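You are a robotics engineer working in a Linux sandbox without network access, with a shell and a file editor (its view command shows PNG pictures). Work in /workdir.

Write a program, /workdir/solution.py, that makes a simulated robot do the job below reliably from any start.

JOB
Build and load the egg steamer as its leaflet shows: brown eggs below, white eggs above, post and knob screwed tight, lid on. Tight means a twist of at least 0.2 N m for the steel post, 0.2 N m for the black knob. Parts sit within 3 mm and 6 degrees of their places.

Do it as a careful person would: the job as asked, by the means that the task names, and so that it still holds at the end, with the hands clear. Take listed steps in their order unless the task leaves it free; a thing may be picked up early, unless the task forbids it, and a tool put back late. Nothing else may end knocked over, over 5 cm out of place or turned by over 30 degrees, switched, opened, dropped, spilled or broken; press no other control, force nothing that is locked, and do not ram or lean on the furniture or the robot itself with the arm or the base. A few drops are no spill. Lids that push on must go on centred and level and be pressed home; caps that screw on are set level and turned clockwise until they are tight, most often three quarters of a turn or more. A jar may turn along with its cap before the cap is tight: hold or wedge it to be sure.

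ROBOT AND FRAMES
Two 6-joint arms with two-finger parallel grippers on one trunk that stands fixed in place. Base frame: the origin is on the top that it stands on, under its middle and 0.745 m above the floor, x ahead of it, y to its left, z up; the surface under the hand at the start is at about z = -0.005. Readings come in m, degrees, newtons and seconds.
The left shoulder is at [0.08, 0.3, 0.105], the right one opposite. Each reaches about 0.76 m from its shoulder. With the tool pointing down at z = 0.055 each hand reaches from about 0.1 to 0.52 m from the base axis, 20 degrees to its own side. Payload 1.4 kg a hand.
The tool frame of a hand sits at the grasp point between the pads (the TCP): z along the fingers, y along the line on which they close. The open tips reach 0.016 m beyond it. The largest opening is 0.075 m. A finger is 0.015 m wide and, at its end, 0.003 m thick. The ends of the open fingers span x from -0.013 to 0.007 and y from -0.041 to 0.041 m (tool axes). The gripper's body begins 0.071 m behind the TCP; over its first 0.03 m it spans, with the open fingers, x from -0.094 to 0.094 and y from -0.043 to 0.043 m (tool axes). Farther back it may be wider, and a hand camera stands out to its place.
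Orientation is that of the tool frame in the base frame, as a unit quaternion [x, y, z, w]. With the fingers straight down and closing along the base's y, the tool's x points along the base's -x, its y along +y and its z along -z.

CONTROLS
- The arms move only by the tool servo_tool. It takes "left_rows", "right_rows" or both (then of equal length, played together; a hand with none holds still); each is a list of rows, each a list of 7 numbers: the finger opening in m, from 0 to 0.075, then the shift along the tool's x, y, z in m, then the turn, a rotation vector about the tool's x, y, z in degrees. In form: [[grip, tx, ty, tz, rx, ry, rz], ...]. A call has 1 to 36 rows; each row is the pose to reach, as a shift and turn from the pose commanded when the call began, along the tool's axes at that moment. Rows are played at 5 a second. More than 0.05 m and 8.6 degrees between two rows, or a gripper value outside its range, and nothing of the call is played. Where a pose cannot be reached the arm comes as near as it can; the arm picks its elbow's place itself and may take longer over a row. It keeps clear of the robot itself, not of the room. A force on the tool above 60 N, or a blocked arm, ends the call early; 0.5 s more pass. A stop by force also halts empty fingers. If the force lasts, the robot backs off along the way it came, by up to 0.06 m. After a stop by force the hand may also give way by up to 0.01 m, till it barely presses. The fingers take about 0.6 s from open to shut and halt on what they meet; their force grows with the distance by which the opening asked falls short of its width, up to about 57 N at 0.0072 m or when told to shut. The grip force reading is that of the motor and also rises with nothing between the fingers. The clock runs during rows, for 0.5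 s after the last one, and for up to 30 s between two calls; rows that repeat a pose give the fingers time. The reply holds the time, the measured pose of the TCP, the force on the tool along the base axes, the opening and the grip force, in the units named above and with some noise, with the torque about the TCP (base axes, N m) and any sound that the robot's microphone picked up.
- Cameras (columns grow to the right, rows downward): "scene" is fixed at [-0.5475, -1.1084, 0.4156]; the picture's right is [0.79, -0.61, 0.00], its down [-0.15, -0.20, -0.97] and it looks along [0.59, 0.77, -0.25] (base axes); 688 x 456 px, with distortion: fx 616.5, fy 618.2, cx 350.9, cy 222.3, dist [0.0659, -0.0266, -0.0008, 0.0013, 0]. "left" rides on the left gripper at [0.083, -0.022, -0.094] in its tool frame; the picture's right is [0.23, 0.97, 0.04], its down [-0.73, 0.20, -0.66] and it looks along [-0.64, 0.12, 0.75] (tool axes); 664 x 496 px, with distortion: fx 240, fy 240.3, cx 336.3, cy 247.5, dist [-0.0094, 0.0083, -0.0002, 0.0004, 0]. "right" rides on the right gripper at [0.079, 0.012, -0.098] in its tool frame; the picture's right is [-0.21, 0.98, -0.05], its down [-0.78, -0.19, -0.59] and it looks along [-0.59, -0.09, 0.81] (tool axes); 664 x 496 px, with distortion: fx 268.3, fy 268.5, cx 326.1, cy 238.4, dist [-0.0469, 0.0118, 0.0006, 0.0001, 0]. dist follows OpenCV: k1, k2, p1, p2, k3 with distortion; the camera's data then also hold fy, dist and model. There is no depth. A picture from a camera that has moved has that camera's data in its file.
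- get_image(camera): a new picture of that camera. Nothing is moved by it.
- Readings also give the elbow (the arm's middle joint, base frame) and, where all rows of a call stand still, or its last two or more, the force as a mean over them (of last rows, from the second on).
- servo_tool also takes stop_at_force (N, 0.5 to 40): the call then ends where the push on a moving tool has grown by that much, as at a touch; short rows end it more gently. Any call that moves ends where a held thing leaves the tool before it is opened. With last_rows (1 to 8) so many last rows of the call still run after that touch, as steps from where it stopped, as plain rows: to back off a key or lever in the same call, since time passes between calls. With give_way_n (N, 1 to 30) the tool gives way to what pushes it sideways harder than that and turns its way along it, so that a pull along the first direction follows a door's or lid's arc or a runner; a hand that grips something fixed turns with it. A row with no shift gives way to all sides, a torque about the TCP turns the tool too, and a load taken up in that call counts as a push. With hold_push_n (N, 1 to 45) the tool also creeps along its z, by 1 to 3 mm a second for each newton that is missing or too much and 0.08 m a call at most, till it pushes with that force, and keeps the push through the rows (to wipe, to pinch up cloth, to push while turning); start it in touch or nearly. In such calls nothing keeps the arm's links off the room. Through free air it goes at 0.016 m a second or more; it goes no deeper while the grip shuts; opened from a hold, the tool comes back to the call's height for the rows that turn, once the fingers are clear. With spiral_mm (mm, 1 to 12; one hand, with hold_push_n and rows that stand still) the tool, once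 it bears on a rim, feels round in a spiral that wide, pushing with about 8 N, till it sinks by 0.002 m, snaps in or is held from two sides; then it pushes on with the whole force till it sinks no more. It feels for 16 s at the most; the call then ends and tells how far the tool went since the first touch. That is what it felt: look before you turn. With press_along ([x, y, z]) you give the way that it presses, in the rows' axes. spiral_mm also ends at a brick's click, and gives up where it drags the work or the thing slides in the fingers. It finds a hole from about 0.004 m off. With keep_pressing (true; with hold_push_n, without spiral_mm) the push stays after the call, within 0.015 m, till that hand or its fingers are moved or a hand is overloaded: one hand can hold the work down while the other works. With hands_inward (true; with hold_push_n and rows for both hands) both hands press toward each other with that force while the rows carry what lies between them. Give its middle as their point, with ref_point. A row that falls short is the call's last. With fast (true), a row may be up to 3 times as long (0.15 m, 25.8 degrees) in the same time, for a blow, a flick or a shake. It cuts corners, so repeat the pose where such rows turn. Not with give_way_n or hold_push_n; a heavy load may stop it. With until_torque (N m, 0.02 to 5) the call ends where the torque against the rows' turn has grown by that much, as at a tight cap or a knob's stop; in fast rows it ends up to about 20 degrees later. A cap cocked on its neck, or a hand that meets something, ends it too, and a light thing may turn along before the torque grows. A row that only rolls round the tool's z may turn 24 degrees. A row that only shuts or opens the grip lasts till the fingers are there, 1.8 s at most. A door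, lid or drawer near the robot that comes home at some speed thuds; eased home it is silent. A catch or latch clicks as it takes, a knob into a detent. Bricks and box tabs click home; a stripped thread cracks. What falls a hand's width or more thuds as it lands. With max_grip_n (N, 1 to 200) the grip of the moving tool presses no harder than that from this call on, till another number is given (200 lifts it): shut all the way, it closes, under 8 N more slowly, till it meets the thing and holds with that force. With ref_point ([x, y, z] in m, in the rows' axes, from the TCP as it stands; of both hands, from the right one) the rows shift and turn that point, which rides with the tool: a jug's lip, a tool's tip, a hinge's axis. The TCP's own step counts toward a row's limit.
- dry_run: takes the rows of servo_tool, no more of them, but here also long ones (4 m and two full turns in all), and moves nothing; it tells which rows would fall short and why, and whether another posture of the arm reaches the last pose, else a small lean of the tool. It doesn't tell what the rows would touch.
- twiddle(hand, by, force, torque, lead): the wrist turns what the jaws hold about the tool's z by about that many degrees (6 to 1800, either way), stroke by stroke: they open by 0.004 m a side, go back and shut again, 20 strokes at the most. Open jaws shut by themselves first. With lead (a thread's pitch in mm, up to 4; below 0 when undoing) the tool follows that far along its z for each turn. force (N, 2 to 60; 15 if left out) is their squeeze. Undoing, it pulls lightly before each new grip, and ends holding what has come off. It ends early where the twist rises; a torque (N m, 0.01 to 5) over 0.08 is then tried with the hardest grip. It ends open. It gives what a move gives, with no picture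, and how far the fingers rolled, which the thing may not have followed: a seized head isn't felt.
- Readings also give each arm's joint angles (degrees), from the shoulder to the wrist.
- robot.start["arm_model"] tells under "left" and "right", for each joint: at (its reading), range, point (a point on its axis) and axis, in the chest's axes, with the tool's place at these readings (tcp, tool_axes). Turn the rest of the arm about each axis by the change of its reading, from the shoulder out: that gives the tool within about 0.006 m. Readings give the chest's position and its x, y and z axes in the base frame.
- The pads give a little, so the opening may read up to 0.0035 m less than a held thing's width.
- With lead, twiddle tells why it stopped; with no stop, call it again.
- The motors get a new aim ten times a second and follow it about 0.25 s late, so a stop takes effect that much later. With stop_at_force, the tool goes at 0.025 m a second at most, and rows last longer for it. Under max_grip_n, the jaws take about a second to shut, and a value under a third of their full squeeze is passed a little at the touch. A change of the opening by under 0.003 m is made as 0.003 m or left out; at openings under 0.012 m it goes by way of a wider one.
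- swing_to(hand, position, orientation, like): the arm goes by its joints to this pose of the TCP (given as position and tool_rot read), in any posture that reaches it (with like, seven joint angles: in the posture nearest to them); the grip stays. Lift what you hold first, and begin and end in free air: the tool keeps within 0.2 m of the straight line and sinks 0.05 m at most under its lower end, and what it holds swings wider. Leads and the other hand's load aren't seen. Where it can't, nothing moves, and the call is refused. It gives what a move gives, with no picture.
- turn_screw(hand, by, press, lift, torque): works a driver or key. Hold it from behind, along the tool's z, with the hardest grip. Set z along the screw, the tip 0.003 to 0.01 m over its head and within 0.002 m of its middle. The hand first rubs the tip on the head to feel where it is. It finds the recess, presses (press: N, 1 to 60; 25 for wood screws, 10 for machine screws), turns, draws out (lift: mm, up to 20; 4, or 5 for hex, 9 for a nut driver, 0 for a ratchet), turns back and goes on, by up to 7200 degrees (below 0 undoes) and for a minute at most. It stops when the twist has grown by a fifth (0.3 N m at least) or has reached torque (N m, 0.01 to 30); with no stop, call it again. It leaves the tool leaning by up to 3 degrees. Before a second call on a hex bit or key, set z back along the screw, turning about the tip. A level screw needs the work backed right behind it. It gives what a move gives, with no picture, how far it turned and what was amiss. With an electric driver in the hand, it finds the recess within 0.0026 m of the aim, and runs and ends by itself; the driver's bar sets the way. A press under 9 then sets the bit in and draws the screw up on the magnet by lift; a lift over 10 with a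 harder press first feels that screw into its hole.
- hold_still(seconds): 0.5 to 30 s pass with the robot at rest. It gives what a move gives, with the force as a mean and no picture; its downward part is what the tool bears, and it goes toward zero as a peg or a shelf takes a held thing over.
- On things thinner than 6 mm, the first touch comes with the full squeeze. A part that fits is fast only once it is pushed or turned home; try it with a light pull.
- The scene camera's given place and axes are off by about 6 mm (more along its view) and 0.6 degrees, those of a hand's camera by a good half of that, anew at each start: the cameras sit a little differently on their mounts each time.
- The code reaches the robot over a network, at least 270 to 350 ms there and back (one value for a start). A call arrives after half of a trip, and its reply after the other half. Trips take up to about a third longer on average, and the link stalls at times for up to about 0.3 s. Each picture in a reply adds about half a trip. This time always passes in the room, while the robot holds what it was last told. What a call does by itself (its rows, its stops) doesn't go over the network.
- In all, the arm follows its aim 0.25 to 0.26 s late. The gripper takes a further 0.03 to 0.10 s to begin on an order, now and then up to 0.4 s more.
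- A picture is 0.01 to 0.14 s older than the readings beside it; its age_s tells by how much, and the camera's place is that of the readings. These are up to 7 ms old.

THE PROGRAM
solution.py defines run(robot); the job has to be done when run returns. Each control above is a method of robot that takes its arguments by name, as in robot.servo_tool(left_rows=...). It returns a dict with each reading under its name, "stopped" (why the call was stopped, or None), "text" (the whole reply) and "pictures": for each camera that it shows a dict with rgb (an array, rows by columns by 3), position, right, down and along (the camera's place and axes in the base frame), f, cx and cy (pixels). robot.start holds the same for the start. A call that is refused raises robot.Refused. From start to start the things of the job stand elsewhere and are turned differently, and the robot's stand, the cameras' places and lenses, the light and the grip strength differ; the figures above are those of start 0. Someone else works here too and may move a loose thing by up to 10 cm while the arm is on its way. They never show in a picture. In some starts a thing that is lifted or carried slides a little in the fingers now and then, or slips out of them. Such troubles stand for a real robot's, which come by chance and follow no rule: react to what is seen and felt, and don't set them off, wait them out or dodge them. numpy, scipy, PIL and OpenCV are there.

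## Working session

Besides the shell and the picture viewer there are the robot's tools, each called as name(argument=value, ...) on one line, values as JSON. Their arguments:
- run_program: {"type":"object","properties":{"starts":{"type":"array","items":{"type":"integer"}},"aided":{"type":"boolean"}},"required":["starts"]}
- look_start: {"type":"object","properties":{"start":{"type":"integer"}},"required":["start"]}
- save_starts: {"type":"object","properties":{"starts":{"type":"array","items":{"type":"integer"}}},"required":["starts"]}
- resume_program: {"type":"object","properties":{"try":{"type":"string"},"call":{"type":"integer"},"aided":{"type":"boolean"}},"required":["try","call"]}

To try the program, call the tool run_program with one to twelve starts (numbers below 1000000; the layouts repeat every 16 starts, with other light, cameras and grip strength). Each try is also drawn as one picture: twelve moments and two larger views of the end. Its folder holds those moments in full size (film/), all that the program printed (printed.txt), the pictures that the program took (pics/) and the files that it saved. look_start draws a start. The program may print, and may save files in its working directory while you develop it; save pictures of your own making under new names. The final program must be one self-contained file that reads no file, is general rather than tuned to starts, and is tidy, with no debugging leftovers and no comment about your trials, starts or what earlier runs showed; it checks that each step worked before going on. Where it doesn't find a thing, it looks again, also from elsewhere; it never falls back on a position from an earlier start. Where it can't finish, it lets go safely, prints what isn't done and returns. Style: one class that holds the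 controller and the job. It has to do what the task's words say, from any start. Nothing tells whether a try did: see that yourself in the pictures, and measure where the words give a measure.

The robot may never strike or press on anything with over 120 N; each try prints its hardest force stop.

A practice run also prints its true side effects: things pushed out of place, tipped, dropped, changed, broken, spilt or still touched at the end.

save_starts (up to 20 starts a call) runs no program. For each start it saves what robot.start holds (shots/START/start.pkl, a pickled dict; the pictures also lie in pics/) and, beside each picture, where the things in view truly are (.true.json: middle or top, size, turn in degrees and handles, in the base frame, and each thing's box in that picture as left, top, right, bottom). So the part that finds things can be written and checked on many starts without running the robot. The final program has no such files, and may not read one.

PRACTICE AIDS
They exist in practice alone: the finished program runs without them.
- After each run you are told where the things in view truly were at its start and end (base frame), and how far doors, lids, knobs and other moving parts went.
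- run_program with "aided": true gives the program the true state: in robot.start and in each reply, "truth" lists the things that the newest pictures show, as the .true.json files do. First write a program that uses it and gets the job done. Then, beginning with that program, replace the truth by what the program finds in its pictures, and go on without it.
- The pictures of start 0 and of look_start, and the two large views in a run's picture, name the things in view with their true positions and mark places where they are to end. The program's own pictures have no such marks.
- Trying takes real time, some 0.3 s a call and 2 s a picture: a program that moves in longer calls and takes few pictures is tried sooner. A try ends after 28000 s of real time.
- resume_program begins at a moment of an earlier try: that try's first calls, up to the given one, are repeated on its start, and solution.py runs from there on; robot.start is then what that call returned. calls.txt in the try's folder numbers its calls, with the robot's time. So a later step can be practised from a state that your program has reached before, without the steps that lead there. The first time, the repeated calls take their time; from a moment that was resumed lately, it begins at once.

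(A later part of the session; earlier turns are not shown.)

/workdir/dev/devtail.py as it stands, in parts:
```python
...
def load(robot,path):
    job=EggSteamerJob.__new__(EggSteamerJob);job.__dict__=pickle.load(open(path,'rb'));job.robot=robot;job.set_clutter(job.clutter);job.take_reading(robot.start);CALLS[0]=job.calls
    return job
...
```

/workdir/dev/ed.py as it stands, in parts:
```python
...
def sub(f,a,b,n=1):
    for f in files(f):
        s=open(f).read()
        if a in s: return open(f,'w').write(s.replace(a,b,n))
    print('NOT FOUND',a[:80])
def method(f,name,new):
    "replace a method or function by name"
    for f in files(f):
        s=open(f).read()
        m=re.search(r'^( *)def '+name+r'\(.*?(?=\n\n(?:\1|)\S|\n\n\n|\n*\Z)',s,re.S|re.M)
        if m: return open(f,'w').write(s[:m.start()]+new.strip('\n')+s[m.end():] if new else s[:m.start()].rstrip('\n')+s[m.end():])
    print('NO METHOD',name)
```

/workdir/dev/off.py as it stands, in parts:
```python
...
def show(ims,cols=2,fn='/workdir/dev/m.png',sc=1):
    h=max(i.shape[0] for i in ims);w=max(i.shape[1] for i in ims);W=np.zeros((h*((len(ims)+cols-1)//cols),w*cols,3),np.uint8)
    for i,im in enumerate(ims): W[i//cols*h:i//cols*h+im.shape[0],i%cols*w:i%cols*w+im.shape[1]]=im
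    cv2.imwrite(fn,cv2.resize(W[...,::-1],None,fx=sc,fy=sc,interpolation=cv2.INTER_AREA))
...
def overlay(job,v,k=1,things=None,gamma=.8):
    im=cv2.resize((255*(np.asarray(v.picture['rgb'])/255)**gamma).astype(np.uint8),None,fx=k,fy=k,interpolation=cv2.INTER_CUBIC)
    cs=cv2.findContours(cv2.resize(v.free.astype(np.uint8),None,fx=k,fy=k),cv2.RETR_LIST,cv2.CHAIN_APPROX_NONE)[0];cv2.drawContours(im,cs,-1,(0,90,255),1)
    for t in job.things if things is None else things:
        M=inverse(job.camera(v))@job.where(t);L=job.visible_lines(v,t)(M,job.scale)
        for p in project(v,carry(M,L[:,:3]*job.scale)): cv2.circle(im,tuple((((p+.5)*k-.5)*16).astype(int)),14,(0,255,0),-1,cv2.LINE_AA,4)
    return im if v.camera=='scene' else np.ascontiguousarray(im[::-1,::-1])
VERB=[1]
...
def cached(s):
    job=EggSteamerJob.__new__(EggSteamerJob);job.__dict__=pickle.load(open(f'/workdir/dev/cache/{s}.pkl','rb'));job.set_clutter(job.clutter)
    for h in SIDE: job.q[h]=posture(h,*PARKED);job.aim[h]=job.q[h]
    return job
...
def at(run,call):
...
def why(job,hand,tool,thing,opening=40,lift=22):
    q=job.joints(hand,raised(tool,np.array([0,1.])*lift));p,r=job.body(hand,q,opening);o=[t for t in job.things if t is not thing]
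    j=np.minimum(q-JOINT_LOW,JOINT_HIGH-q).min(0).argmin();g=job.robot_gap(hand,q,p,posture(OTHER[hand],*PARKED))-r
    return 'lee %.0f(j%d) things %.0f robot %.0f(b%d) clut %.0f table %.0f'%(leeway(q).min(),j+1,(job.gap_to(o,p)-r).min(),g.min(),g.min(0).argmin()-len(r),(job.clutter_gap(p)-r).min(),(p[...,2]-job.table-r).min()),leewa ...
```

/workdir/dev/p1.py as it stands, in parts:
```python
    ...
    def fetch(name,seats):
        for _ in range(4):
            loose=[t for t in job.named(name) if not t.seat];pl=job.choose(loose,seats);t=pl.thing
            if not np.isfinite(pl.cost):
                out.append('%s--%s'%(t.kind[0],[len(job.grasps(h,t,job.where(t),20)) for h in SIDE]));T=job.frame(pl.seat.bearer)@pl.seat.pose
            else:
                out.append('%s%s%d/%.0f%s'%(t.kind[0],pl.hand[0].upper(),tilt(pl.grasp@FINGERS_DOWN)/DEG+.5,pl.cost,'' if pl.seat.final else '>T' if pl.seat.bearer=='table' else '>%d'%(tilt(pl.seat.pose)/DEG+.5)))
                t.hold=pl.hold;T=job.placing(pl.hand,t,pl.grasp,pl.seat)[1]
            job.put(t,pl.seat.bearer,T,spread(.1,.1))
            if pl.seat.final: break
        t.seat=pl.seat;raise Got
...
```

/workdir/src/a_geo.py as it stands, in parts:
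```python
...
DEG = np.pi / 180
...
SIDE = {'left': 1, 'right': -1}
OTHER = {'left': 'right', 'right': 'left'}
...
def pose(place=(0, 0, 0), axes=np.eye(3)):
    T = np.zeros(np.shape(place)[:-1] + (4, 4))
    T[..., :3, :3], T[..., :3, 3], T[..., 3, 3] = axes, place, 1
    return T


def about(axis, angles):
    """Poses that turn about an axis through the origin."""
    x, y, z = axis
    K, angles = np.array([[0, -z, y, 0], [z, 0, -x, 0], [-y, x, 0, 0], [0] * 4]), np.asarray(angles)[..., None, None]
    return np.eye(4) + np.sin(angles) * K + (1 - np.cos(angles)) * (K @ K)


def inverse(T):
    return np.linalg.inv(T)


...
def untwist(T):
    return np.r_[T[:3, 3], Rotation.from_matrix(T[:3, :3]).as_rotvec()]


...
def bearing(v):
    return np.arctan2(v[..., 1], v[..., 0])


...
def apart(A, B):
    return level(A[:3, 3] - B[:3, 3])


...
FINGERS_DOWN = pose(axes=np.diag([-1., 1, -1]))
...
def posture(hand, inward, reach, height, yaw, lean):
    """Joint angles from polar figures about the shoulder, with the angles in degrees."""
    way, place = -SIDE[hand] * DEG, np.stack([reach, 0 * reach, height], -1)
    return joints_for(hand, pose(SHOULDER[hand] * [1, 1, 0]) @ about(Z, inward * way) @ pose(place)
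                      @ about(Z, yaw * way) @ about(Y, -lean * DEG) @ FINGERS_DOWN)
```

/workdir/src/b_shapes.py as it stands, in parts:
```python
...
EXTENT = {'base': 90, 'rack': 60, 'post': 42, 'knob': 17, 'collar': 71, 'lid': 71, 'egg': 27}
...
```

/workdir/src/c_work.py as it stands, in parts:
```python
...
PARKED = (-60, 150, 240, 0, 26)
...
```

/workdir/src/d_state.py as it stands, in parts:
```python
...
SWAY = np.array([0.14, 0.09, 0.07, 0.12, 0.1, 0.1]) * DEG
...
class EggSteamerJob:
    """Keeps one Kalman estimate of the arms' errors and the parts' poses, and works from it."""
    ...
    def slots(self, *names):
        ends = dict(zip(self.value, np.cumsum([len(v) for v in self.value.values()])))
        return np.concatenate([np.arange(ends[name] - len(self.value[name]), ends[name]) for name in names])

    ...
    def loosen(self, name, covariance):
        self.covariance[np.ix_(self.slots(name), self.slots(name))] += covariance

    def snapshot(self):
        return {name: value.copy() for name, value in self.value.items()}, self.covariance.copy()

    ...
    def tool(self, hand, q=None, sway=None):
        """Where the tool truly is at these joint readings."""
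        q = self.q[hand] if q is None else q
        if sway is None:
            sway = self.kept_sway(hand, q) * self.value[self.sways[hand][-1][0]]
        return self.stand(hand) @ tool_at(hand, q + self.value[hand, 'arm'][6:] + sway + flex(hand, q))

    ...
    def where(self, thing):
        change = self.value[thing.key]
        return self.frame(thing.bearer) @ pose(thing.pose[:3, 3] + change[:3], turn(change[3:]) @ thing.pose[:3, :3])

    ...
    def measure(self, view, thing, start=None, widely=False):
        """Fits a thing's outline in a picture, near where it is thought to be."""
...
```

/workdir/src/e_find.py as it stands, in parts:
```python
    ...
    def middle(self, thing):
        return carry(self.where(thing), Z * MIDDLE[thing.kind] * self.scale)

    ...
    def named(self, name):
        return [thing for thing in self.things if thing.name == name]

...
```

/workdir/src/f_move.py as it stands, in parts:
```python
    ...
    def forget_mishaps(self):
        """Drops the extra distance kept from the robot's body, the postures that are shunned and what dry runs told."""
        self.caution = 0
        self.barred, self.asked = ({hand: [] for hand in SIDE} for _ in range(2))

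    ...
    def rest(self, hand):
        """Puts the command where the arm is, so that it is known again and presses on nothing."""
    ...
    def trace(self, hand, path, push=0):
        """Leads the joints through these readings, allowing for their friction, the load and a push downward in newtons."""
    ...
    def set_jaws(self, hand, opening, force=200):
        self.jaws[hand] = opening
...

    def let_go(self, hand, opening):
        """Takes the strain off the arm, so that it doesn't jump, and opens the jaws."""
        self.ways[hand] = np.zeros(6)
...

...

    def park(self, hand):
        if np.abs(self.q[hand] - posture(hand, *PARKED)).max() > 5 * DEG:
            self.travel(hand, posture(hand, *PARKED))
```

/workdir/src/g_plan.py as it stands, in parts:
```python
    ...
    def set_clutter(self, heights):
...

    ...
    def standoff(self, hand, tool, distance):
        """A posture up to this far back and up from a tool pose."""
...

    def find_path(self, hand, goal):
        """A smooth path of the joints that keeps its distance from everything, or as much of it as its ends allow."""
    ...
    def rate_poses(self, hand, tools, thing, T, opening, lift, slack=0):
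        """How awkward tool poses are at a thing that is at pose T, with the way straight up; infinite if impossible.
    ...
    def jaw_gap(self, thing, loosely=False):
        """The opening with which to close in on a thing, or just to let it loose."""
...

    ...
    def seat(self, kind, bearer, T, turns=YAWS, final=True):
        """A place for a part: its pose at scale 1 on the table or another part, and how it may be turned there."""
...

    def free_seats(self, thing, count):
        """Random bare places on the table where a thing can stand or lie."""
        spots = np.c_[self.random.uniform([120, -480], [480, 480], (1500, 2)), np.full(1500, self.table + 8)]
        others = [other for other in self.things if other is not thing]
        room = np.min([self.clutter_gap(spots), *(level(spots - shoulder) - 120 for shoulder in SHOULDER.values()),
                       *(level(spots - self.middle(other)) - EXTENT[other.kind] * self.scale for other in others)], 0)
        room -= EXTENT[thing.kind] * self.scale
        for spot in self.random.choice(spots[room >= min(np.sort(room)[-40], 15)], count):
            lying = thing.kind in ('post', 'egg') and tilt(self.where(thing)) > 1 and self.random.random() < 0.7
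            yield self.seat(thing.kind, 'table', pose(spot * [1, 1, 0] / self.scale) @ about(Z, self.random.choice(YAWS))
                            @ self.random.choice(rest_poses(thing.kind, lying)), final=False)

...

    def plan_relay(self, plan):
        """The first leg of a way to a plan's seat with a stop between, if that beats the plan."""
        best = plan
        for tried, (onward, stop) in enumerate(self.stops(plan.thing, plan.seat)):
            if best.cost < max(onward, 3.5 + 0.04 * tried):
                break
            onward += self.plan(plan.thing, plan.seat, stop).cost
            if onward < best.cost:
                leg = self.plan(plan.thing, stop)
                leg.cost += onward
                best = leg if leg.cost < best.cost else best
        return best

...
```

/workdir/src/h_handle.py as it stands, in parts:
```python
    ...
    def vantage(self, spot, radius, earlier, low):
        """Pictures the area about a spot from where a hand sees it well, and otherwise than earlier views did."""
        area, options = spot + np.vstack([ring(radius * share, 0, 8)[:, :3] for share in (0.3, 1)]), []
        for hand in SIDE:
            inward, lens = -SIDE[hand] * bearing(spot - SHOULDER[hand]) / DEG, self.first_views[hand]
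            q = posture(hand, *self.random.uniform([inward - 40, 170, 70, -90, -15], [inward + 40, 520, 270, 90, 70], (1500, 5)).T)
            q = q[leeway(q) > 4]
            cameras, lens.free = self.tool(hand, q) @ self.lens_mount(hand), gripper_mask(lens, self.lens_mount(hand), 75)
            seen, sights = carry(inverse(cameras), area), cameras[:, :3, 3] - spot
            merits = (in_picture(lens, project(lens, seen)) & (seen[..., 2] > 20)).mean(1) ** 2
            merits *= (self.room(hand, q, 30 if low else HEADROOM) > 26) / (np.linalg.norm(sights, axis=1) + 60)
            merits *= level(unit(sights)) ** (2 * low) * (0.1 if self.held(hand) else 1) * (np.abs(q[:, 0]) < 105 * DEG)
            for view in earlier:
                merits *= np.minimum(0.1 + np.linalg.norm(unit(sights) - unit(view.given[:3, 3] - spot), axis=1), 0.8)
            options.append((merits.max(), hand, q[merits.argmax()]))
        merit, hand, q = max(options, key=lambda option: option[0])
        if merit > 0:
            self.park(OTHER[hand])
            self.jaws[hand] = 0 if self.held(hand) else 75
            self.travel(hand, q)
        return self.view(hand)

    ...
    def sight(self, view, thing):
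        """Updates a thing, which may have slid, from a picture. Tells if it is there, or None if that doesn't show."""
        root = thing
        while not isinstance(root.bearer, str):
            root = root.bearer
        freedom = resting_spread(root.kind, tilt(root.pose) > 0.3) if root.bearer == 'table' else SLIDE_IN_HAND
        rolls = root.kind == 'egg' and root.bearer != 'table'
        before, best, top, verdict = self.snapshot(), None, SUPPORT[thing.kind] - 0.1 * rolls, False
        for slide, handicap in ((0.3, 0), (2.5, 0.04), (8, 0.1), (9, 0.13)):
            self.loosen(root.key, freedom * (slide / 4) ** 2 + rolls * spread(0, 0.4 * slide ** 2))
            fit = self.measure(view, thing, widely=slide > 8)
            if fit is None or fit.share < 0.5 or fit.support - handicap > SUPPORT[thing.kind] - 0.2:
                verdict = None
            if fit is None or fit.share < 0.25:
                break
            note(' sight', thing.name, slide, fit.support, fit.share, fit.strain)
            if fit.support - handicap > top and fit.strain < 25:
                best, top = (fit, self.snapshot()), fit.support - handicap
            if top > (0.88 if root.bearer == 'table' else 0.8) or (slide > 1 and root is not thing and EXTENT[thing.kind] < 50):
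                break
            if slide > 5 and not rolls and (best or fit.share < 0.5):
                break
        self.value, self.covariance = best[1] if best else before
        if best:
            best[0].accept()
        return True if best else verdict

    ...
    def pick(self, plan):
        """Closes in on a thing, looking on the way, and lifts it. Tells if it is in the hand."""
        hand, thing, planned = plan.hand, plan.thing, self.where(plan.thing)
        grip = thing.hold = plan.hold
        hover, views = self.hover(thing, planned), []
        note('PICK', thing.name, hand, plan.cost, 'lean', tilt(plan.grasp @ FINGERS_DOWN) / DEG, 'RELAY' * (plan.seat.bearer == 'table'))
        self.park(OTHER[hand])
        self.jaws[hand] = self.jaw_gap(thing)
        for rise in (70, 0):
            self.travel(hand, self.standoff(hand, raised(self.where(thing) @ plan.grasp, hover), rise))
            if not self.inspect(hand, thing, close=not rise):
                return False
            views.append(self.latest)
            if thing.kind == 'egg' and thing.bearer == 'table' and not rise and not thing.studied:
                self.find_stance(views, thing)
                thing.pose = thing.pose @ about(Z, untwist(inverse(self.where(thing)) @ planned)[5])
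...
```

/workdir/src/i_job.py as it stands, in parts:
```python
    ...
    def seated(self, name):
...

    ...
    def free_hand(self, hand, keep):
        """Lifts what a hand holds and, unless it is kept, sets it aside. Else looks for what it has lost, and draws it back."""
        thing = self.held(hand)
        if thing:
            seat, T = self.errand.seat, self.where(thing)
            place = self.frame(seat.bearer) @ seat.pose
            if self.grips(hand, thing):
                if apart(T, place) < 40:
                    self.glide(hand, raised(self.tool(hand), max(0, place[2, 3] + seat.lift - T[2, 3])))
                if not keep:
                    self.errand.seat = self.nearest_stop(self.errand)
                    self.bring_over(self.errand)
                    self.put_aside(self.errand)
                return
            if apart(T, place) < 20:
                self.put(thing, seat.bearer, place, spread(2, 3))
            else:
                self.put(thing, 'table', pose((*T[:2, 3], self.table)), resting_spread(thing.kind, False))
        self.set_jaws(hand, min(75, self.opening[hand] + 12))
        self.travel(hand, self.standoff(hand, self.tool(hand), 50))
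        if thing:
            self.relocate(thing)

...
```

```bash
cd /workdir/dev; export OMP_NUM_THREADS=1 OPENBLAS_NUM_THREADS=1; cat > g5.py <<'E'
from off import *
j,v=at('025_start59',120)
print(v.q/DEG)
for h in SIDE: print(h,j.value[h,'arm'][:3],j.value[h,'arm'][3:]/DEG,np.sqrt(np.diag(j.covariance)[j.slots((h,'arm'))])[3:]/DEG)
rack=j.seated('egg rack')[0]
for mult in (0,2,4,8):
    s=j.snapshot();j.loosen(v.sway,np.diag((SWAY*mult)**2))
    for t in [rack,j.base]+j.named('white egg')+j.named('brown egg')+j.named('glass lid'):
        f=j.measure(v,t)
        if f: print(mult,t.name,'%.2f %.2f %.1f'%(f.support,f.share,f.strain))
    f=j.measure(v,rack)
    if f.support>.6:
        b=j.tool('right');f.accept();print('sway',j.value[v.sway]/DEG,untwist(j.tool('right')@inverse(b))[3:]/DEG,j.tool('right')[:3,3]-b[:3,3]);print(j.value['right','arm'][3:]/DEG);show([overlay(j,v,2)],1)
    j.value,j.covariance=s
E
python3 g5.py
```

```text
[64.1  27.61 92.46 -2.17  5.7  -0.1 ]
left [10.33  2.39 -3.09] [ 0.19 -0.94  0.04  0.76  0.09  0.3   2.23  3.49  3.28] [0.09 0.11 0.18 0.23 0.14 0.23 0.22 0.1  0.18]
right [-15.78  -2.02   1.5 ] [-0.13 -0.78  0.03 -0.17  0.11  0.24 -3.07 -0.33  3.81] [0.15 0.13 0.18 0.24 0.19 0.23 0.22 0.13 0.21]
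0 egg rack 0.31 0.69 2.3
0 steamer base 0.87 0.23 5.6
0 white egg 0.80 0.42 4.1
0 brown egg 1.00 0.53 2.0
0 brown egg 0.68 1.00 3.8
0 glass lid 0.40 0.44 1.7
2 egg rack 0.31 0.69 1.0
2 steamer base 0.90 0.23 1.8
2 white egg 0.80 0.42 1.3
2 brown egg 1.00 0.53 0.6
2 brown egg 0.68 1.00 1.2
2 glass lid 0.39 0.45 0.7
4 egg rack 0.30 0.68 0.5
4 steamer base 0.87 0.23 0.8
4 white egg 0.80 0.42 0.5
4 brown egg 1.00 0.53 0.2
4 brown egg 0.70 1.00 0.5
4 glass lid 0.42 0.45 0.6
8 egg rack 0.31 0.68 4.0
8 steamer base 0.86 0.22 0.2
8 white egg 0.80 0.42 0.2
8 brown egg 1.00 0.53 0.1
8 brown egg 0.70 1.00 0.2
8 glass lid 0.43 0.45 4.1
```

```bash
cd /workdir/dev; export OMP_NUM_THREADS=1 OPENBLAS_NUM_THREADS=1; cat > g5.py <<'E'
from off import *
j,v=at('025_start59',120)
rack=j.seated('egg rack')[0];b=j.tool('right')
f=j.measure(v,j.base);f.accept()
print(j.sight(v,rack))
print('sway',j.value[v.sway]/DEG,untwist(j.tool('right')@inverse(b))[3:]/DEG,j.tool('right')[:3,3]-b[:3,3]);print(j.value['right','arm'][3:]/DEG);show([overlay(j,v,2)],1,sc=.7)
E
python3 g5.py; grep -n 'def fit_outline' -A62 ../src/c_vision.py; grep -n SUPPORT ../src/c_vision.py
```

```text
 sight egg rack 0.30 0.84 0.60 3.31
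 sight egg rack 2.50 0.87 0.60 0.38
 sight egg rack 8 0.87 0.60 0.17
True
sway [-0.12 -0.1  -0.05 -0.08  0.03 -0.04] [ 0.2  -0.26 -0.18] [ 2.24 -0.51  2.44]
[-0.08 -0.81  0.01 -0.24  0.07  0.25 -3.07 -0.32  3.72]
77:def fit_outline(view, M, scale, visible, prior, reaches, start=None):
78-    """Pulls an outline onto the picture's edges, within a prior covariance of shift, turn and scale."""
79-    stiffness = np.linalg.inv(prior)
80-    change = np.zeros(7) if start is None else np.r_[untwist(inverse(M) @ start), 0]
81-    for reach in reaches:
82-        N, size = M @ twist(change), scale + change[6]
83-        lines = visible(N, size)
84-        if len(lines) < 8:
85-            return None
86-        gaps, found, slopes = edge_gaps(view, N, size, lines, reach)
87-        step = np.zeros(7)
88-        for _ in range(4):
89-            weights = found / (1 + ((gaps - slopes @ step) / (0.4 * reach)) ** 2) ** 2 / (0.4 * reach) ** 2
90-            information = slopes.T * weights @ slopes
91-            step = np.linalg.solve(information + stiffness, slopes.T * weights @ gaps - stiffness @ change)
92-        change = np.r_[untwist(twist(change) @ twist(step)), change[6] + step[6]]
93-    misses = gaps - slopes @ step
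94-    return SimpleNamespace(pose=M @ twist(change), scale=scale + change[6], information=information,
95-                           pull=slopes.T * weights @ misses, strain=float(change @ stiffness @ change),
96-                           support=np.mean(found & (np.abs(misses) < 0.9)), closeness=np.mean(found * np.exp(-(misses / 0.5) ** 2)))
97-
98-
99-SKY_STEP, SKY_ROWS, SKY_COLUMNS, EDGE_WAYS = 0.3 * DEG, 320, 1200, 12
100-
101-
102-def on_sky(rays, tangents):
103-    """Row (from straight down), column (bearing) and edge direction of world rays."""
104-    east = unit(np.stack([-rays[..., 1], rays[..., 0], 0 * rays[..., 0]], -1))
105-    way = np.arctan2((tangents * np.cross(unit(rays), east)).sum(-1), (tangents * east).sum(-1))
106-    row = np.arctan2(np.hypot(rays[..., 0], rays[..., 1]), -rays[..., 2]) / SKY_STEP
107-    column = np.arctan2(rays[..., 1], rays[..., 0]) / SKY_STEP
108-    return np.minimum(row.round().astype(int), SKY_ROWS - 1), column.round().astype(int), way / np.pi * EDGE_WAYS
109-
110-
111-def world_rays(view, camera, pixels):
112-    matrix = np.array([[view.focus[0], 0, view.centre[0]], [0, view.focus[1], view.centre[1]], [0, 0, 1]])
113-    flat = cv2.undistortPoints(np.asarray(pixels, float).reshape(-1, 1, 2), matrix, view.lens)[:, 0]
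114-    return unit(np.c_[flat, np.ones(len(flat))]) @ camera[:3, :3].T
115-
116-
117-def sky_maps(view, camera):
118-    """Nearness to an edge, by edge direction, over the rays about the camera's plumb line.
119-
120-    In these maps a thing that circles the camera's foot only shifts along the columns."""
121-    xx, yy, xy = (cv2.GaussianBlur((a * b).sum(2), (0, 0), 0.6)
122-                  for a, b in ((view.gx, view.gx), (view.gy, view.gy), (view.gx, view.gy)))
123-    angle, strength = 0.5 * np.arctan2(2 * xy, xx - yy), np.sqrt(np.hypot(xx - yy, 2 * xy)) / view.grain
124-    edges = cv2.Canny((50 * strength * np.cos(angle)).astype(np.int16), (50 * strength * np.sin(angle)).astype(np.int16),
125-                      75, 140, L2gradient=True)
126-    edges[0, 0] = 255
127-    v, u = np.nonzero(edges)
128-    rays = world_rays(view, camera, np.c_[u, v])
129-    ways = on_sky(rays, world_rays(view, camera, np.c_[u - np.sin(angle[v, u]), v + np.cos(angle[v, u])]) - rays)[2]
130-    down, around = np.meshgrid(np.arange(SKY_ROWS) * SKY_STEP, np.arange(SKY_COLUMNS) * SKY_STEP, indexing='ij')
131-    sky = np.stack([np.sin(down) * np.cos(around), np.sin(down) * np.sin(around), -np.cos(down)], -1)
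132-    pixels = project(view, (1000 * sky @ camera[:3, :3]).astype(np.float32))
133-    seen = in_picture(view, pixels)
134-    maps = np.zeros((EDGE_WAYS, SKY_ROWS, SKY_COLUMNS), np.int8)
135-    for way in range(EDGE_WAYS):
136-        chosen = (np.abs(wrap(ways - way, EDGE_WAYS)) < 1.25) & view.free[v, u]
137-        blank = np.ones(edges.shape, np.uint8)
138-        blank[v[chosen], u[chosen]] = 0
139-        near = np.exp(-0.5 * (np.minimum(cv2.distanceTransform(blank, cv2.DIST_L2, 3), 9) / 1.5) ** 2)
213:SUPPORT = {'base': 0.6, 'rack': 0.55, 'post': 0.5, 'knob': 0.65, 'collar': 0.5, 'lid': 0.5, 'egg': 0.7}
```

View /workdir/dev/m.png

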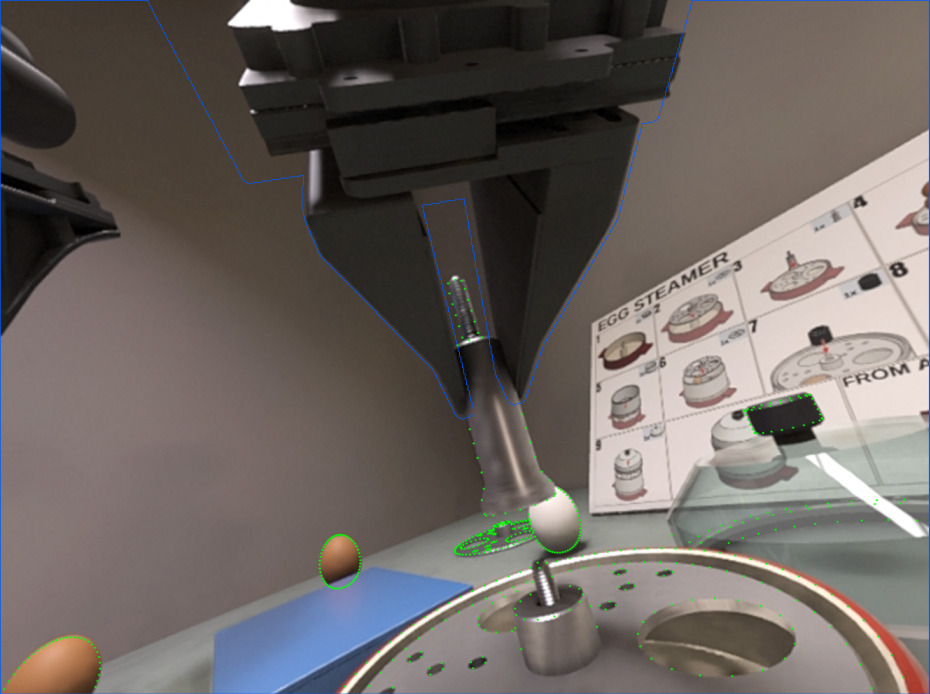

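```bash
cd /workdir/dev; export OMP_NUM_THREADS=1 OPENBLAS_NUM_THREADS=1; cat g3.py; ls ../runs/025_start54; grep -v 'sight\|path\|glide\|approach' ../runs/025_start54/notes.txt | sed -n 1,200p | grep -n 'post\|TROUBLE' | cut -c1-200 | head -20; python3 p1.py 6
```

```text
from off import *
VERB[0]=0
f=sorted(glob.glob('../runs/023_start51/job_*'))[-1];print(f)
j=EggSteamerJob.__new__(EggSteamerJob);j.__dict__=pickle.load(open(f,'rb'));j.set_clutter(j.clutter);j.forget_mishaps()
e=[t for t in j.named('white egg') if not t.seat][0];T=j.where(e);print(T[:3,3],T[:3,2])
for things in(j.things,[e]):
  j.things=things
  for h in SIDE:
    tools=(pose(T[:3,3])@about(Z,np.arange(0,360,6)*DEG)[:,None,None]@about(X,np.array([-25,-12,0,12,25])*DEG)[:,None]@about(Y,-np.arange(-60,80,5)*DEG)@FINGERS_DOWN@pose(-7*Z)).reshape(-1,4,4)
    c=j.rate_poses(h,tools,e,T,62,48,20);print(h,np.isfinite(c).sum())
    for i in np.argsort(c)[:5]:
        if np.isfinite(c[i]): print(c[i].round(1),tools[i,:3,2],tools[i,:3,1],why(j,h,tools[i],e,62,48)[0])
calls.txt
film
film.png
job_01_c41_t88.3.pkl
job_02_c69_t145.6.pkl
notes.txt
ov
pics
printed.txt
solution.py
st
8:40 steel post 0.57[ 621 -294]L 0.40[ 588 -153] 0.36[ 498 -111]L 0.33[ 465 -654] 0.32[ 639 -144] 0.26[354 -57]L 0.14[ 402 -549] 0.12[297 -15]L
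35:69 STEP setting the post on its stud 145.60 21:16:00
36:69 RELOCATE steel post [ 624.2  -293.04    5.55] 0
37:77 steel post 0.42[ 734 -138]L 0.34[ 509 -153]L 0.28[ 623 -294]L 0.28[ 605 -183]L 0.23[ 623 -135] 0.15[ 734 -138] 0.15[ 692 -141] 0.14[ 761 -135]
38:77 TROUBLE neither hand can take the steel post 
39:81 RELOCATE steel post [ 624.2  -293.04    5.55] 1
40:89 steel post 0.63[ 626 -294]L 0.34[ 725 -114]L 0.25[ 440 -387] 0.23[ 584 -111]L 0.22[ 668 -129] 0.22[ 605 -150] 0.14[ 686 -132]L
41:89 TROUBLE neither hand can take the steel post 
42:93 RELOCATE steel post [ 627.94 -292.98    5.31] 2
43:100 steel post 0.64[ 626 -293]L 0.39[ 572 -116]L 0.28[ 644 -143]L 0.25[ 602 -149] 0.21[ 599 -155]L 0.03[ 788 -140]
44:100 TROUBLE neither hand can take the steel post 
45:104 RELOCATE steel post [ 627.74 -293.8     5.31] 3
46:111 steel post 0.46[ 629 -294]L 0.37[ 527 -171]L 0.30[ 680 -156]L 0.25[ 602 -153]L 0.21[ 590 -150] 0.19[ 590 -108] 0.01[ 815 -222]
47:111 TROUBLE neither hand can take the steel post 
48:115 RELOCATE steel post [ 627.74 -293.8     5.31] 4
49:122 steel post 0.67[ 626 -291]L 0.39[ 626 -147]L 0.27[ 635 -129] 0.24[ 680 -321]L 0.24[ 677 -105] 0.17[ 809 -315]L 0.01[ 812 -174]
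50:122 TROUBLE neither hand can take the steel post 
 6 rR8/0 p--[0, 0] (r168) (r168) eL24/0 eR16/0 eL16/0 cR24/0 rL32/0 kR16/0 (r168) (r168) eR16/0 eL24/0 eL25/5 lR32/0 26s
```

View /workdir/runs/025_start54/film.png

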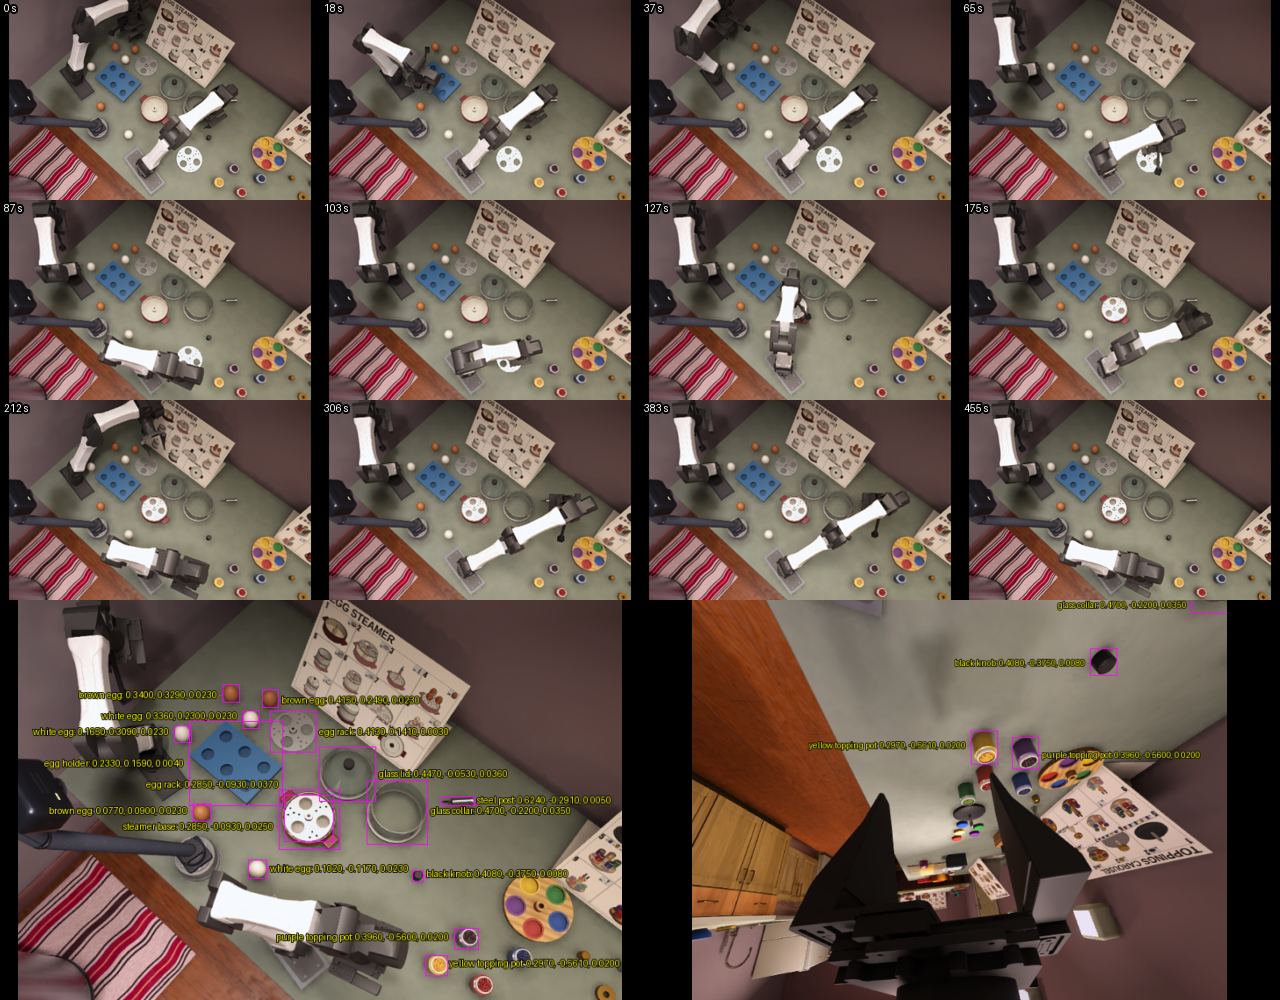

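```bash
cd /workdir/dev; export OMP_NUM_THREADS=1 OPENBLAS_NUM_THREADS=1; cat > g3.py <<'E'
from off import *
VERB[0]=0
f=sorted(glob.glob('../runs/025_start54/job_*'))[-1];print(f)
j=EggSteamerJob.__new__(EggSteamerJob);j.__dict__=pickle.load(open(f,'rb'));j.set_clutter(j.clutter);j.forget_mishaps()
for j in (j,cached(6)):
  j.forget_mishaps()
  e=j.named('steel post')[0];T=j.where(e);print(T[:3,3],T[:3,2],j.scale,j.table,j.middle(j.named('glass collar')[0]))
  sq=T@about(Z,bearing(T[2]));h='right'
  for pt in (38,46):
   for roll in (-36,-24,-12,0,12,24,36,144,156,168,180,192,204,216):
    L=np.r_[np.arange(-130,-20,4),np.arange(22,130,4)]
    tools=sq@about(Z,roll*DEG)@pose(Z*pt*j.scale)@about(Y,-L*DEG)@FINGERS_DOWN@pose(-10*Z)
    ok=tools[:,2,2]<-.3;tools,L=tools[ok],L[ok]
    c=j.rate_poses(h,tools,e,T,40,27,20)
    for i in range(len(L)):
        w=why(j,h,tools[i],e,40,27)
        if np.isfinite(c[i]) or (roll%180==0 and w[1]>0 and pt==38): print(pt,roll,L[i],c[i].round(1),tools[i,:3,2],w[0])
E
python3 g3.py; sed -n 1,75p ../src/b_shapes.py | cut -c1-200; grep -n 'def gripper_balls' -A22 ../src/b_shapes.py
```

```text
../runs/025_start54/job_02_c69_t145.6.pkl
[ 653.31 -314.98    7.72] [-0.8   0.6  -0.06] 1.0431934127792357 -4.184821964077496 [ 468.89 -220.55   35.45]
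38 0 -70 inf [ 0.32 -0.24 -0.92] lee 10(j3) things -21 robot 177(b-1) clut 31 table 4
38 0 -66 inf [ 0.37 -0.28 -0.89] lee 25(j3) things -20 robot 176(b-1) clut 30 table 4
38 0 -62 inf [ 0.42 -0.31 -0.85] lee 35(j3) things -29 robot 175(b-1) clut 27 table 3
38 0 -58 inf [ 0.46 -0.35 -0.82] lee 43(j3) things -31 robot 175(b-1) clut 23 table 3
38 0 -54 inf [ 0.51 -0.38 -0.77] lee 50(j3) things -32 robot 174(b-1) clut 20 table 3
38 0 -50 inf [ 0.55 -0.41 -0.73] lee 56(j3) things -33 robot 173(b-1) clut 17 table 3
38 0 -46 inf [ 0.59 -0.44 -0.68] lee 56(j5) things -33 robot 173(b-1) clut 14 table 1
38 0 -42 inf [ 0.62 -0.47 -0.62] lee 53(j5) things -33 robot 172(b-1) clut 10 table -9
38 0 -38 inf [ 0.66 -0.5  -0.57] lee 51(j5) things -33 robot 172(b-1) clut 8 table -19
38 0 -34 inf [ 0.69 -0.52 -0.51] lee 48(j5) things -33 robot 172(b-1) clut 3 table -29
38 0 -30 inf [ 0.71 -0.54 -0.45] lee 45(j5) things -32 robot 171(b-1) clut -1 table -39
38 0 -26 inf [ 0.74 -0.56 -0.38] lee 43(j5) things -30 robot 172(b-1) clut -4 table -49
38 0 -22 inf [ 0.76 -0.57 -0.32] lee 41(j5) things -32 robot 172(b-1) clut -10 table -58
[ 653.12 -312.94    9.51] [-0.8   0.6  -0.06] 1.0417124289069697 -2.3698764635123477 [ 468.3  -218.25   37.21]
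38 0 -70 inf [ 0.32 -0.24 -0.92] lee 9(j3) things -20 robot 177(b-1) clut 25 table 4
38 0 -66 inf [ 0.37 -0.28 -0.89] lee 24(j3) things -20 robot 176(b-1) clut 25 table 4
38 0 -62 inf [ 0.42 -0.31 -0.85] lee 34(j3) things -29 robot 175(b-1) clut 24 table 3
38 0 -58 inf [ 0.46 -0.35 -0.82] lee 42(j3) things -31 robot 175(b-1) clut 22 table 3
38 0 -54 inf [ 0.51 -0.38 -0.77] lee 49(j3) things -32 robot 174(b-1) clut 20 table 3
38 0 -50 inf [ 0.55 -0.41 -0.73] lee 56(j3) things -33 robot 173(b-1) clut 16 table 3
38 0 -46 inf [ 0.59 -0.44 -0.68] lee 56(j5) things -33 robot 173(b-1) clut 12 table 1
38 0 -42 inf [ 0.62 -0.47 -0.62] lee 53(j5) things -34 robot 172(b-1) clut 8 table -9
38 0 -38 inf [ 0.66 -0.5  -0.57] lee 50(j5) things -34 robot 172(b-1) clut 4 table -19
38 0 -34 inf [ 0.69 -0.52 -0.51] lee 48(j5) things -33 robot 172(b-1) clut 0 table -29
38 0 -30 inf [ 0.71 -0.54 -0.45] lee 45(j5) things -32 robot 171(b-1) clut -3 table -39
38 0 -26 inf [ 0.74 -0.56 -0.38] lee 43(j5) things -30 robot 171(b-1) clut -5 table -49
38 0 -22 inf [ 0.76 -0.57 -0.32] lee 41(j5) things -31 robot 172(b-1) clut -9 table -59


# ---------------------------------------------------------------- the kit's parts at scale 1

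KIT = {'egg rack': 2, 'glass collar': 1, 'glass lid': 1, 'brown egg': 3, 'white egg': 3, 'black knob': 1, 'steel post': 1}
HOLE_CIRCLE = 36.4
# rings: radius, height, points. flanks: radius and height at both ends, points. The others: radii, heights.
SHAPES = {
    'base': dict(rings=[(64.35, 37.75, 72), (10.4, 31.9, 12), (10.1, 4.9, 12), (63.1, 5, 36), (2.5, 56, 4)],
                 flanks=[(66, 12, 66.85, 35, 4), (9.8, 8, 10.35, 31, 4), (2.8, 34, 2.8, 55, 4)],
                 solids=[(63.5, 66.5, 0, 37.75), (0, 64, 0, 4.9), (0, 10.2, 0, 31.9), (0, 3, 0, 56.2)]),
    'rack': dict(rings=[(59.8, 1.9, 60), (9.7, 14, 14), (3.5, 14.4, 6)],
                 flanks=[(10.6, 3, 10.7, 13, 2)],
                 solids=[(0, 10.5, 0, 14.4), (0, 60, 0, 2)]),
    'post': dict(rings=[(11.05, 0.4, 16), (8.05, 51.9, 12), (2.5, 76.1, 5)],
                 flanks=[(8.55, 10, 8.45, 51, 9), (11.45, 3, 8.45, 9, 2), (2.75, 54, 2.75, 75, 5)],
                 solids=[(0, 11.4, 0, 4), (0, 8.5, 0, 52), (0, 3, 0, 76)]),
    'knob': dict(rings=[(11.2, 0.3, 20), (11.25, 21.2, 20), (8.6, 24.3, 12)],
                 flanks=[(11.15, 1, 11.25, 21, 5)],
                 solids=[(0, 11.3, 0, 21.4), (0, 9.1, 0, 24.5)]),
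    'collar': dict(rings=[(66.2, 74.9, 48), (64.2, 75.3, 48), (70.8, -0.7, 40), (70.8, 9.6, 40), (63.9, 9.4, 40)],
                   flanks=[(66.9, 12, 66.9, 70, 6)],
                   solids=[(67.5, 71, 0, 9.6), (63.8, 71, 7, 9.6), (63.8, 66.6, 72.4, 75.2)],
                   glass=[(63.8, 66.6, 8, 75.2)], hollow=[(0, 66, 0, 66)]),
    'lid': dict(rings=[(70.7, -0.8, 44), (70.75, 9.6, 44), (63.9, 9.5, 44), (13.1, 64.3, 20), (13.2, 75.8, 20)],
                flanks=[(13.1, 65, 13.2, 75, 4), (66.6, 11, 67, 29, 3)],
                solids=[(67.5, 71, 0, 9.6), (63.8, 71, 7, 9.6), (0, 13.1, 64.3, 76.2), (0, 7, 58, 66)],
                glass=[(63.8, 66.6, 8, 34), (50, 60, 32, 44), (35, 47, 42, 53), (0, 30, 51, 61)]),
    'egg': dict(rings=[], flanks=[], solids=[(0, 18.5, -13, 10), (0, 13, -21, 19)]),
}
MIDDLE = {'base': 20, 'rack': 5, 'post': 35, 'knob': 12, 'collar': 38, 'lid': 38, 'egg': 0}
EXTENT = {'base': 90, 'rack': 60, 'post': 42, 'knob': 17, 'collar': 71, 'lid': 71, 'egg': 27}
EGG_SUPPORT = np.array([24.1, -0.47, 3.1, 0.47, -0.22])


def ring(radius, height, count, x=0, y=0):
    angles = (np.arange(count) + 0.5) * 2 * np.pi / count
    lines = np.zeros((len(angles), 7))
    lines[:, 4], lines[:, 3] = np.cos(angles), -np.sin(angles)
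    lines[:, 0], lines[:, 1], lines[:, 2] = x + radius * lines[:, 4], y - radius * lines[:, 3], height
    return lines


def segment(a, b, count, shade=0):
    a, b = np.asarray(a, float), np.asarray(b, float)
    lines = np.full((count, 7), float(shade))
    lines[:, :3], lines[:, 3:6] = a + np.outer(np.arange(count) + 0.5, b - a) / count, unit(b - a)
    return lines


def flanks(r0, z0, r1, z1, count, eye):
    """The two lines along which the eye grazes a cone."""
    grazing = np.arccos(np.clip((r0 + (r1 - r0) / (z1 - z0) * (eye[2] - z0)) / (np.hypot(*eye[:2]) + 1e-6), -1, 1))
    sides = [np.array([np.cos(a), np.sin(a), 0]) for a in (bearing(eye) - grazing, bearing(eye) + grazing)]
    return np.vstack([segment(side * r0 + Z * z0, side * r1 + Z * z1, count) for side in sides])


def egg_reach(cosine):
    """How far an egg reaches from its middle in a direction with this cosine to its axis."""
    return np.polynomial.chebyshev.chebval(cosine, EGG_SUPPORT)


def egg_outline(eye, count=60):
    distance, sight = np.linalg.norm(eye), unit(eye)
    right = unit(np.cross(sight, [0.01, 0.02, 1]))
    around = ring(1, 0, count)[:, :2] @ [right, np.cross(sight, right)]
    normals = around
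    for _ in range(3):
        sine = egg_reach(normals[:, 2:]) / max(distance, 40)
        normals = around * np.sqrt(1 - sine ** 2) + sine * sight
    up = normals[:, 2:]
    points = egg_reach(up) * normals + (egg_reach(up + 1e-4) - egg_reach(up)) * 1e4 * (Z - up * normals)
    return np.c_[points, np.cross(normals, sight), np.zeros(count)]


200:def gripper_balls(opening, lens):
201-    """Balls (x, y, z, radius) that fill the fingers, the gripper's body and its camera."""
202-    balls = [(x, 1.5, z, 1.5) for x, z in ((0, 14.5), (4.3, 12.8), (-4, 11))]
203-    for z in (8, 3, -3, -10, -18, -27, -38, -52):
204-        radius = np.interp(z, [-55, -15, 16], [11.5, 3.1, 1.5])
205-        front, back = 8 - radius, np.interp(z, [-55, -35, 10], [-84, -46, -6]) + 1.3 * radius
206-        balls += [(x, radius, z, radius) for x in np.linspace(back, front, 4)]
207-    balls += [(x, 12, -72, 13) for x in (-82, -44, -7)]
208-    half = np.vstack([np.add(balls, [0, opening / 2, 0, 0]),
209-                      [(x, y, -86, 17) for x in (-76, -54, -32, -10) for y in (9, 28)]])
210-    return np.vstack([half, half * [1, -1, 1, 1], [(-44, 0, z, 36) for z in (-115, -140, -166)],
211-                      [(*lens + [6, 0, -8], 22), (45, lens[1] / 2, -115, 14), (15, 0, -120, 14)]])
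```

```bash
cd /workdir; export OMP_NUM_THREADS=1 OPENBLAS_NUM_THREADS=1; cp -r src src_ctx5; cat dev/ed.py; PYTHONPATH=dev python3 - <<'E'
from ed import *
sub('h','if fit is None or fit.share < 0.25:','if fit is None or fit.share < (0.15 if thing is self.base else 0.25):')
method('f','travel','''    def lead(self, hand, goal):
        self.trace(hand, [*self.find_path(hand, goal), goal])
        if self.adrift[hand]:
            self.rest(hand)

    def parked(self, hand):
        return np.abs(self.q[hand] - posture(hand, *PARKED)).max() < 5 * DEG

    def travel(self, hand, goal):
        """Takes a hand to a posture, with the other one out of its way."""
        self.park(OTHER[hand])
        self.lead(hand, goal)
''')
method('f','park','''    def park(self, hand):
        if not self.parked(hand):
            self.lead(hand, posture(hand, *PARKED))
''')
sub('h','''            self.park(OTHER[hand])
            self.jaws[hand] = 0 if''','''            self.jaws[hand] = 0 if''')
sub('h','''        self.park(OTHER[hand])
        self.jaws[hand] = self.jaw_gap(thing)''','''        self.jaws[hand] = self.jaw_gap(thing)''')
sub('i','''        self.park(OTHER[hand])
''','')
sub('i','''        self.set_jaws(hand, min(75, self.opening[hand] + 12))
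        self.travel(hand, self.standoff(hand, self.tool(hand), 50))
''','''        if not self.parked(hand):
            self.let_go(hand, min(75, self.opening[hand] + 12))
            self.lead(hand, self.standoff(hand, self.tool(hand), 50))
''')
sub('g','''        for spot in self.random.choice(spots[room >= min(np.sort(room)[-40], 15)], count):
''','''        for spot in itertools.islice(itertools.cycle(spots[room >= np.clip(np.sort(room)[-40], 2, 15)]), count):
''')
method('g','choose','''    def plan_clearing(self, plan):
        """A plan to move a loose part out of the way of a plan's thing first, if that beats the plan."""
        best, T = plan, self.where(plan.thing)
        loose = [other for other in self.things if other.bearer == 'table' and other not in (plan.thing, self.base)]
        for other in sorted(loose, key=lambda other: apart(self.where(other), T) - EXTENT[other.kind])[:3]:
            if best.cost < 16:
                break
            self.things.remove(other)
            onward = 12 + self.plan_relay(self.plan(plan.thing, plan.seat)).cost
            self.things.append(other)
            for stop in self.free_seats(other, 30):
                if onward < best.cost and apart(stop.pose, T) > 250:
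                    best = self.better(best, self.plan(other, stop), onward)
        return best

    def choose(self, things, seats):
        """Shares the seats out among the things and gives the plan to begin with."""
        if things[0].bearer != 'table':
            things, seats = things[:1], [min(seats, key=lambda seat: apart(seat.pose, things[0].pose))]
        plans = [[self.plan(thing, seat) for seat in seats] for thing in things]
        pairs = zip(*linear_sum_assignment([[min(plan.cost, 40) for plan in row] for row in plans]))
        plan = min((plans[i][j] for i, j in pairs), key=lambda plan: plan.cost)
        return plan if plan.cost < 5 else self.plan_clearing(self.plan_relay(plan))
''')
sub('g','''                leg = self.plan(plan.thing, stop)
                leg.cost += onward
                best = leg if leg.cost < best.cost else best
''','''                best = self.better(best, self.plan(plan.thing, stop), onward)
''')
sub('g','''    def plan_relay(self, plan):''','''    @staticmethod
    def better(plan, leg, onward):
        """A plan, or a first leg if that costs less together with what follows it."""
        leg.cost += onward
        return leg if leg.cost < plan.cost else plan

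    def plan_relay(self, plan):''')
E
cd dev; sed -i 's/pl=job.choose(loose,seats);t=pl.thing/pl=job.choose(loose,seats);t=pl.thing;os.environ.get("V") and print(t.name,pl.seat.pose[:3,3])/' p1.py; V=1 python3 p1.py 6; python3 p1.py 3 11 31
```

```text
import glob,re
def files(f): return [f] if '/' in f else sorted(glob.glob(f'/workdir/src/{f}*.py'))+sorted(glob.glob('/workdir/src/*.py'))
def sub(f,a,b,n=1):
    for f in files(f):
        s=open(f).read()
        if a in s: return open(f,'w').write(s.replace(a,b,n))
    print('NOT FOUND',a[:80])
def method(f,name,new):
    "replace a method or function by name"
    for f in files(f):
        s=open(f).read()
        m=re.search(r'^( *)def '+name+r'\(.*?(?=\n\n(?:\1|)\S|\n\n\n|\n*\Z)',s,re.S|re.M)
        if m: return open(f,'w').write(s[:m.start()]+new.strip('\n')+s[m.end():] if new else s[:m.start()].rstrip('\n')+s[m.end():])
    print('NO METHOD',name)
egg rack [ 0.    0.   34.27]
glass collar [ 348.83 -265.23    0.  ]
steel post [ 0.    0.   49.48]
brown egg [-18.96  32.84  20.63]
brown egg [-18.96 -32.84  20.63]
brown egg [37.92  0.   20.63]
glass collar [ 0.    0.   33.13]
egg rack [  0.     0.   104.17]
black knob [  0.    0.  119.8]
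white egg [37.92  0.   20.63]
white egg [-18.96 -32.84  20.63]
white egg [-18.96  32.84  20.63]
glass lid [ 0.    0.   71.46]
 6 rR8/0 cR8/12>T pR60/0 (r168) (r168) eL24/0 eR32/0 eL16/0 cR24/0 rL32/0 kR16/0 (r168) (r168) eR16/0 eL24/0 eL25/5 lR32/0 29s
 3 rR8/0 pR90/4>T pR60/0 (r168) (r168) eL8/0 eL8/0 eL24/0 cR24/0 rL24/0 kR25/0 (r168) (r168) eL16/0 eL24/0 eR25/3 lR32/0 8s
11 rL8/0 pR40/0 (l168) (l168) eL8/0 eL24/0 eL25/3 cL32/0 rL24/0 kL16/0 (l168) (l168) eL16/0 eL16/0 eL16/0 lL32/0 6s
31 rL16/0 pR60/2 (l168) (l168) eL8/0 eL16/2 eL8/3 cR32/0 rR24/0 kR24/0 (l96) (l119) eL16/0 eL24/0 eL25/2 lL32/0 7s
```

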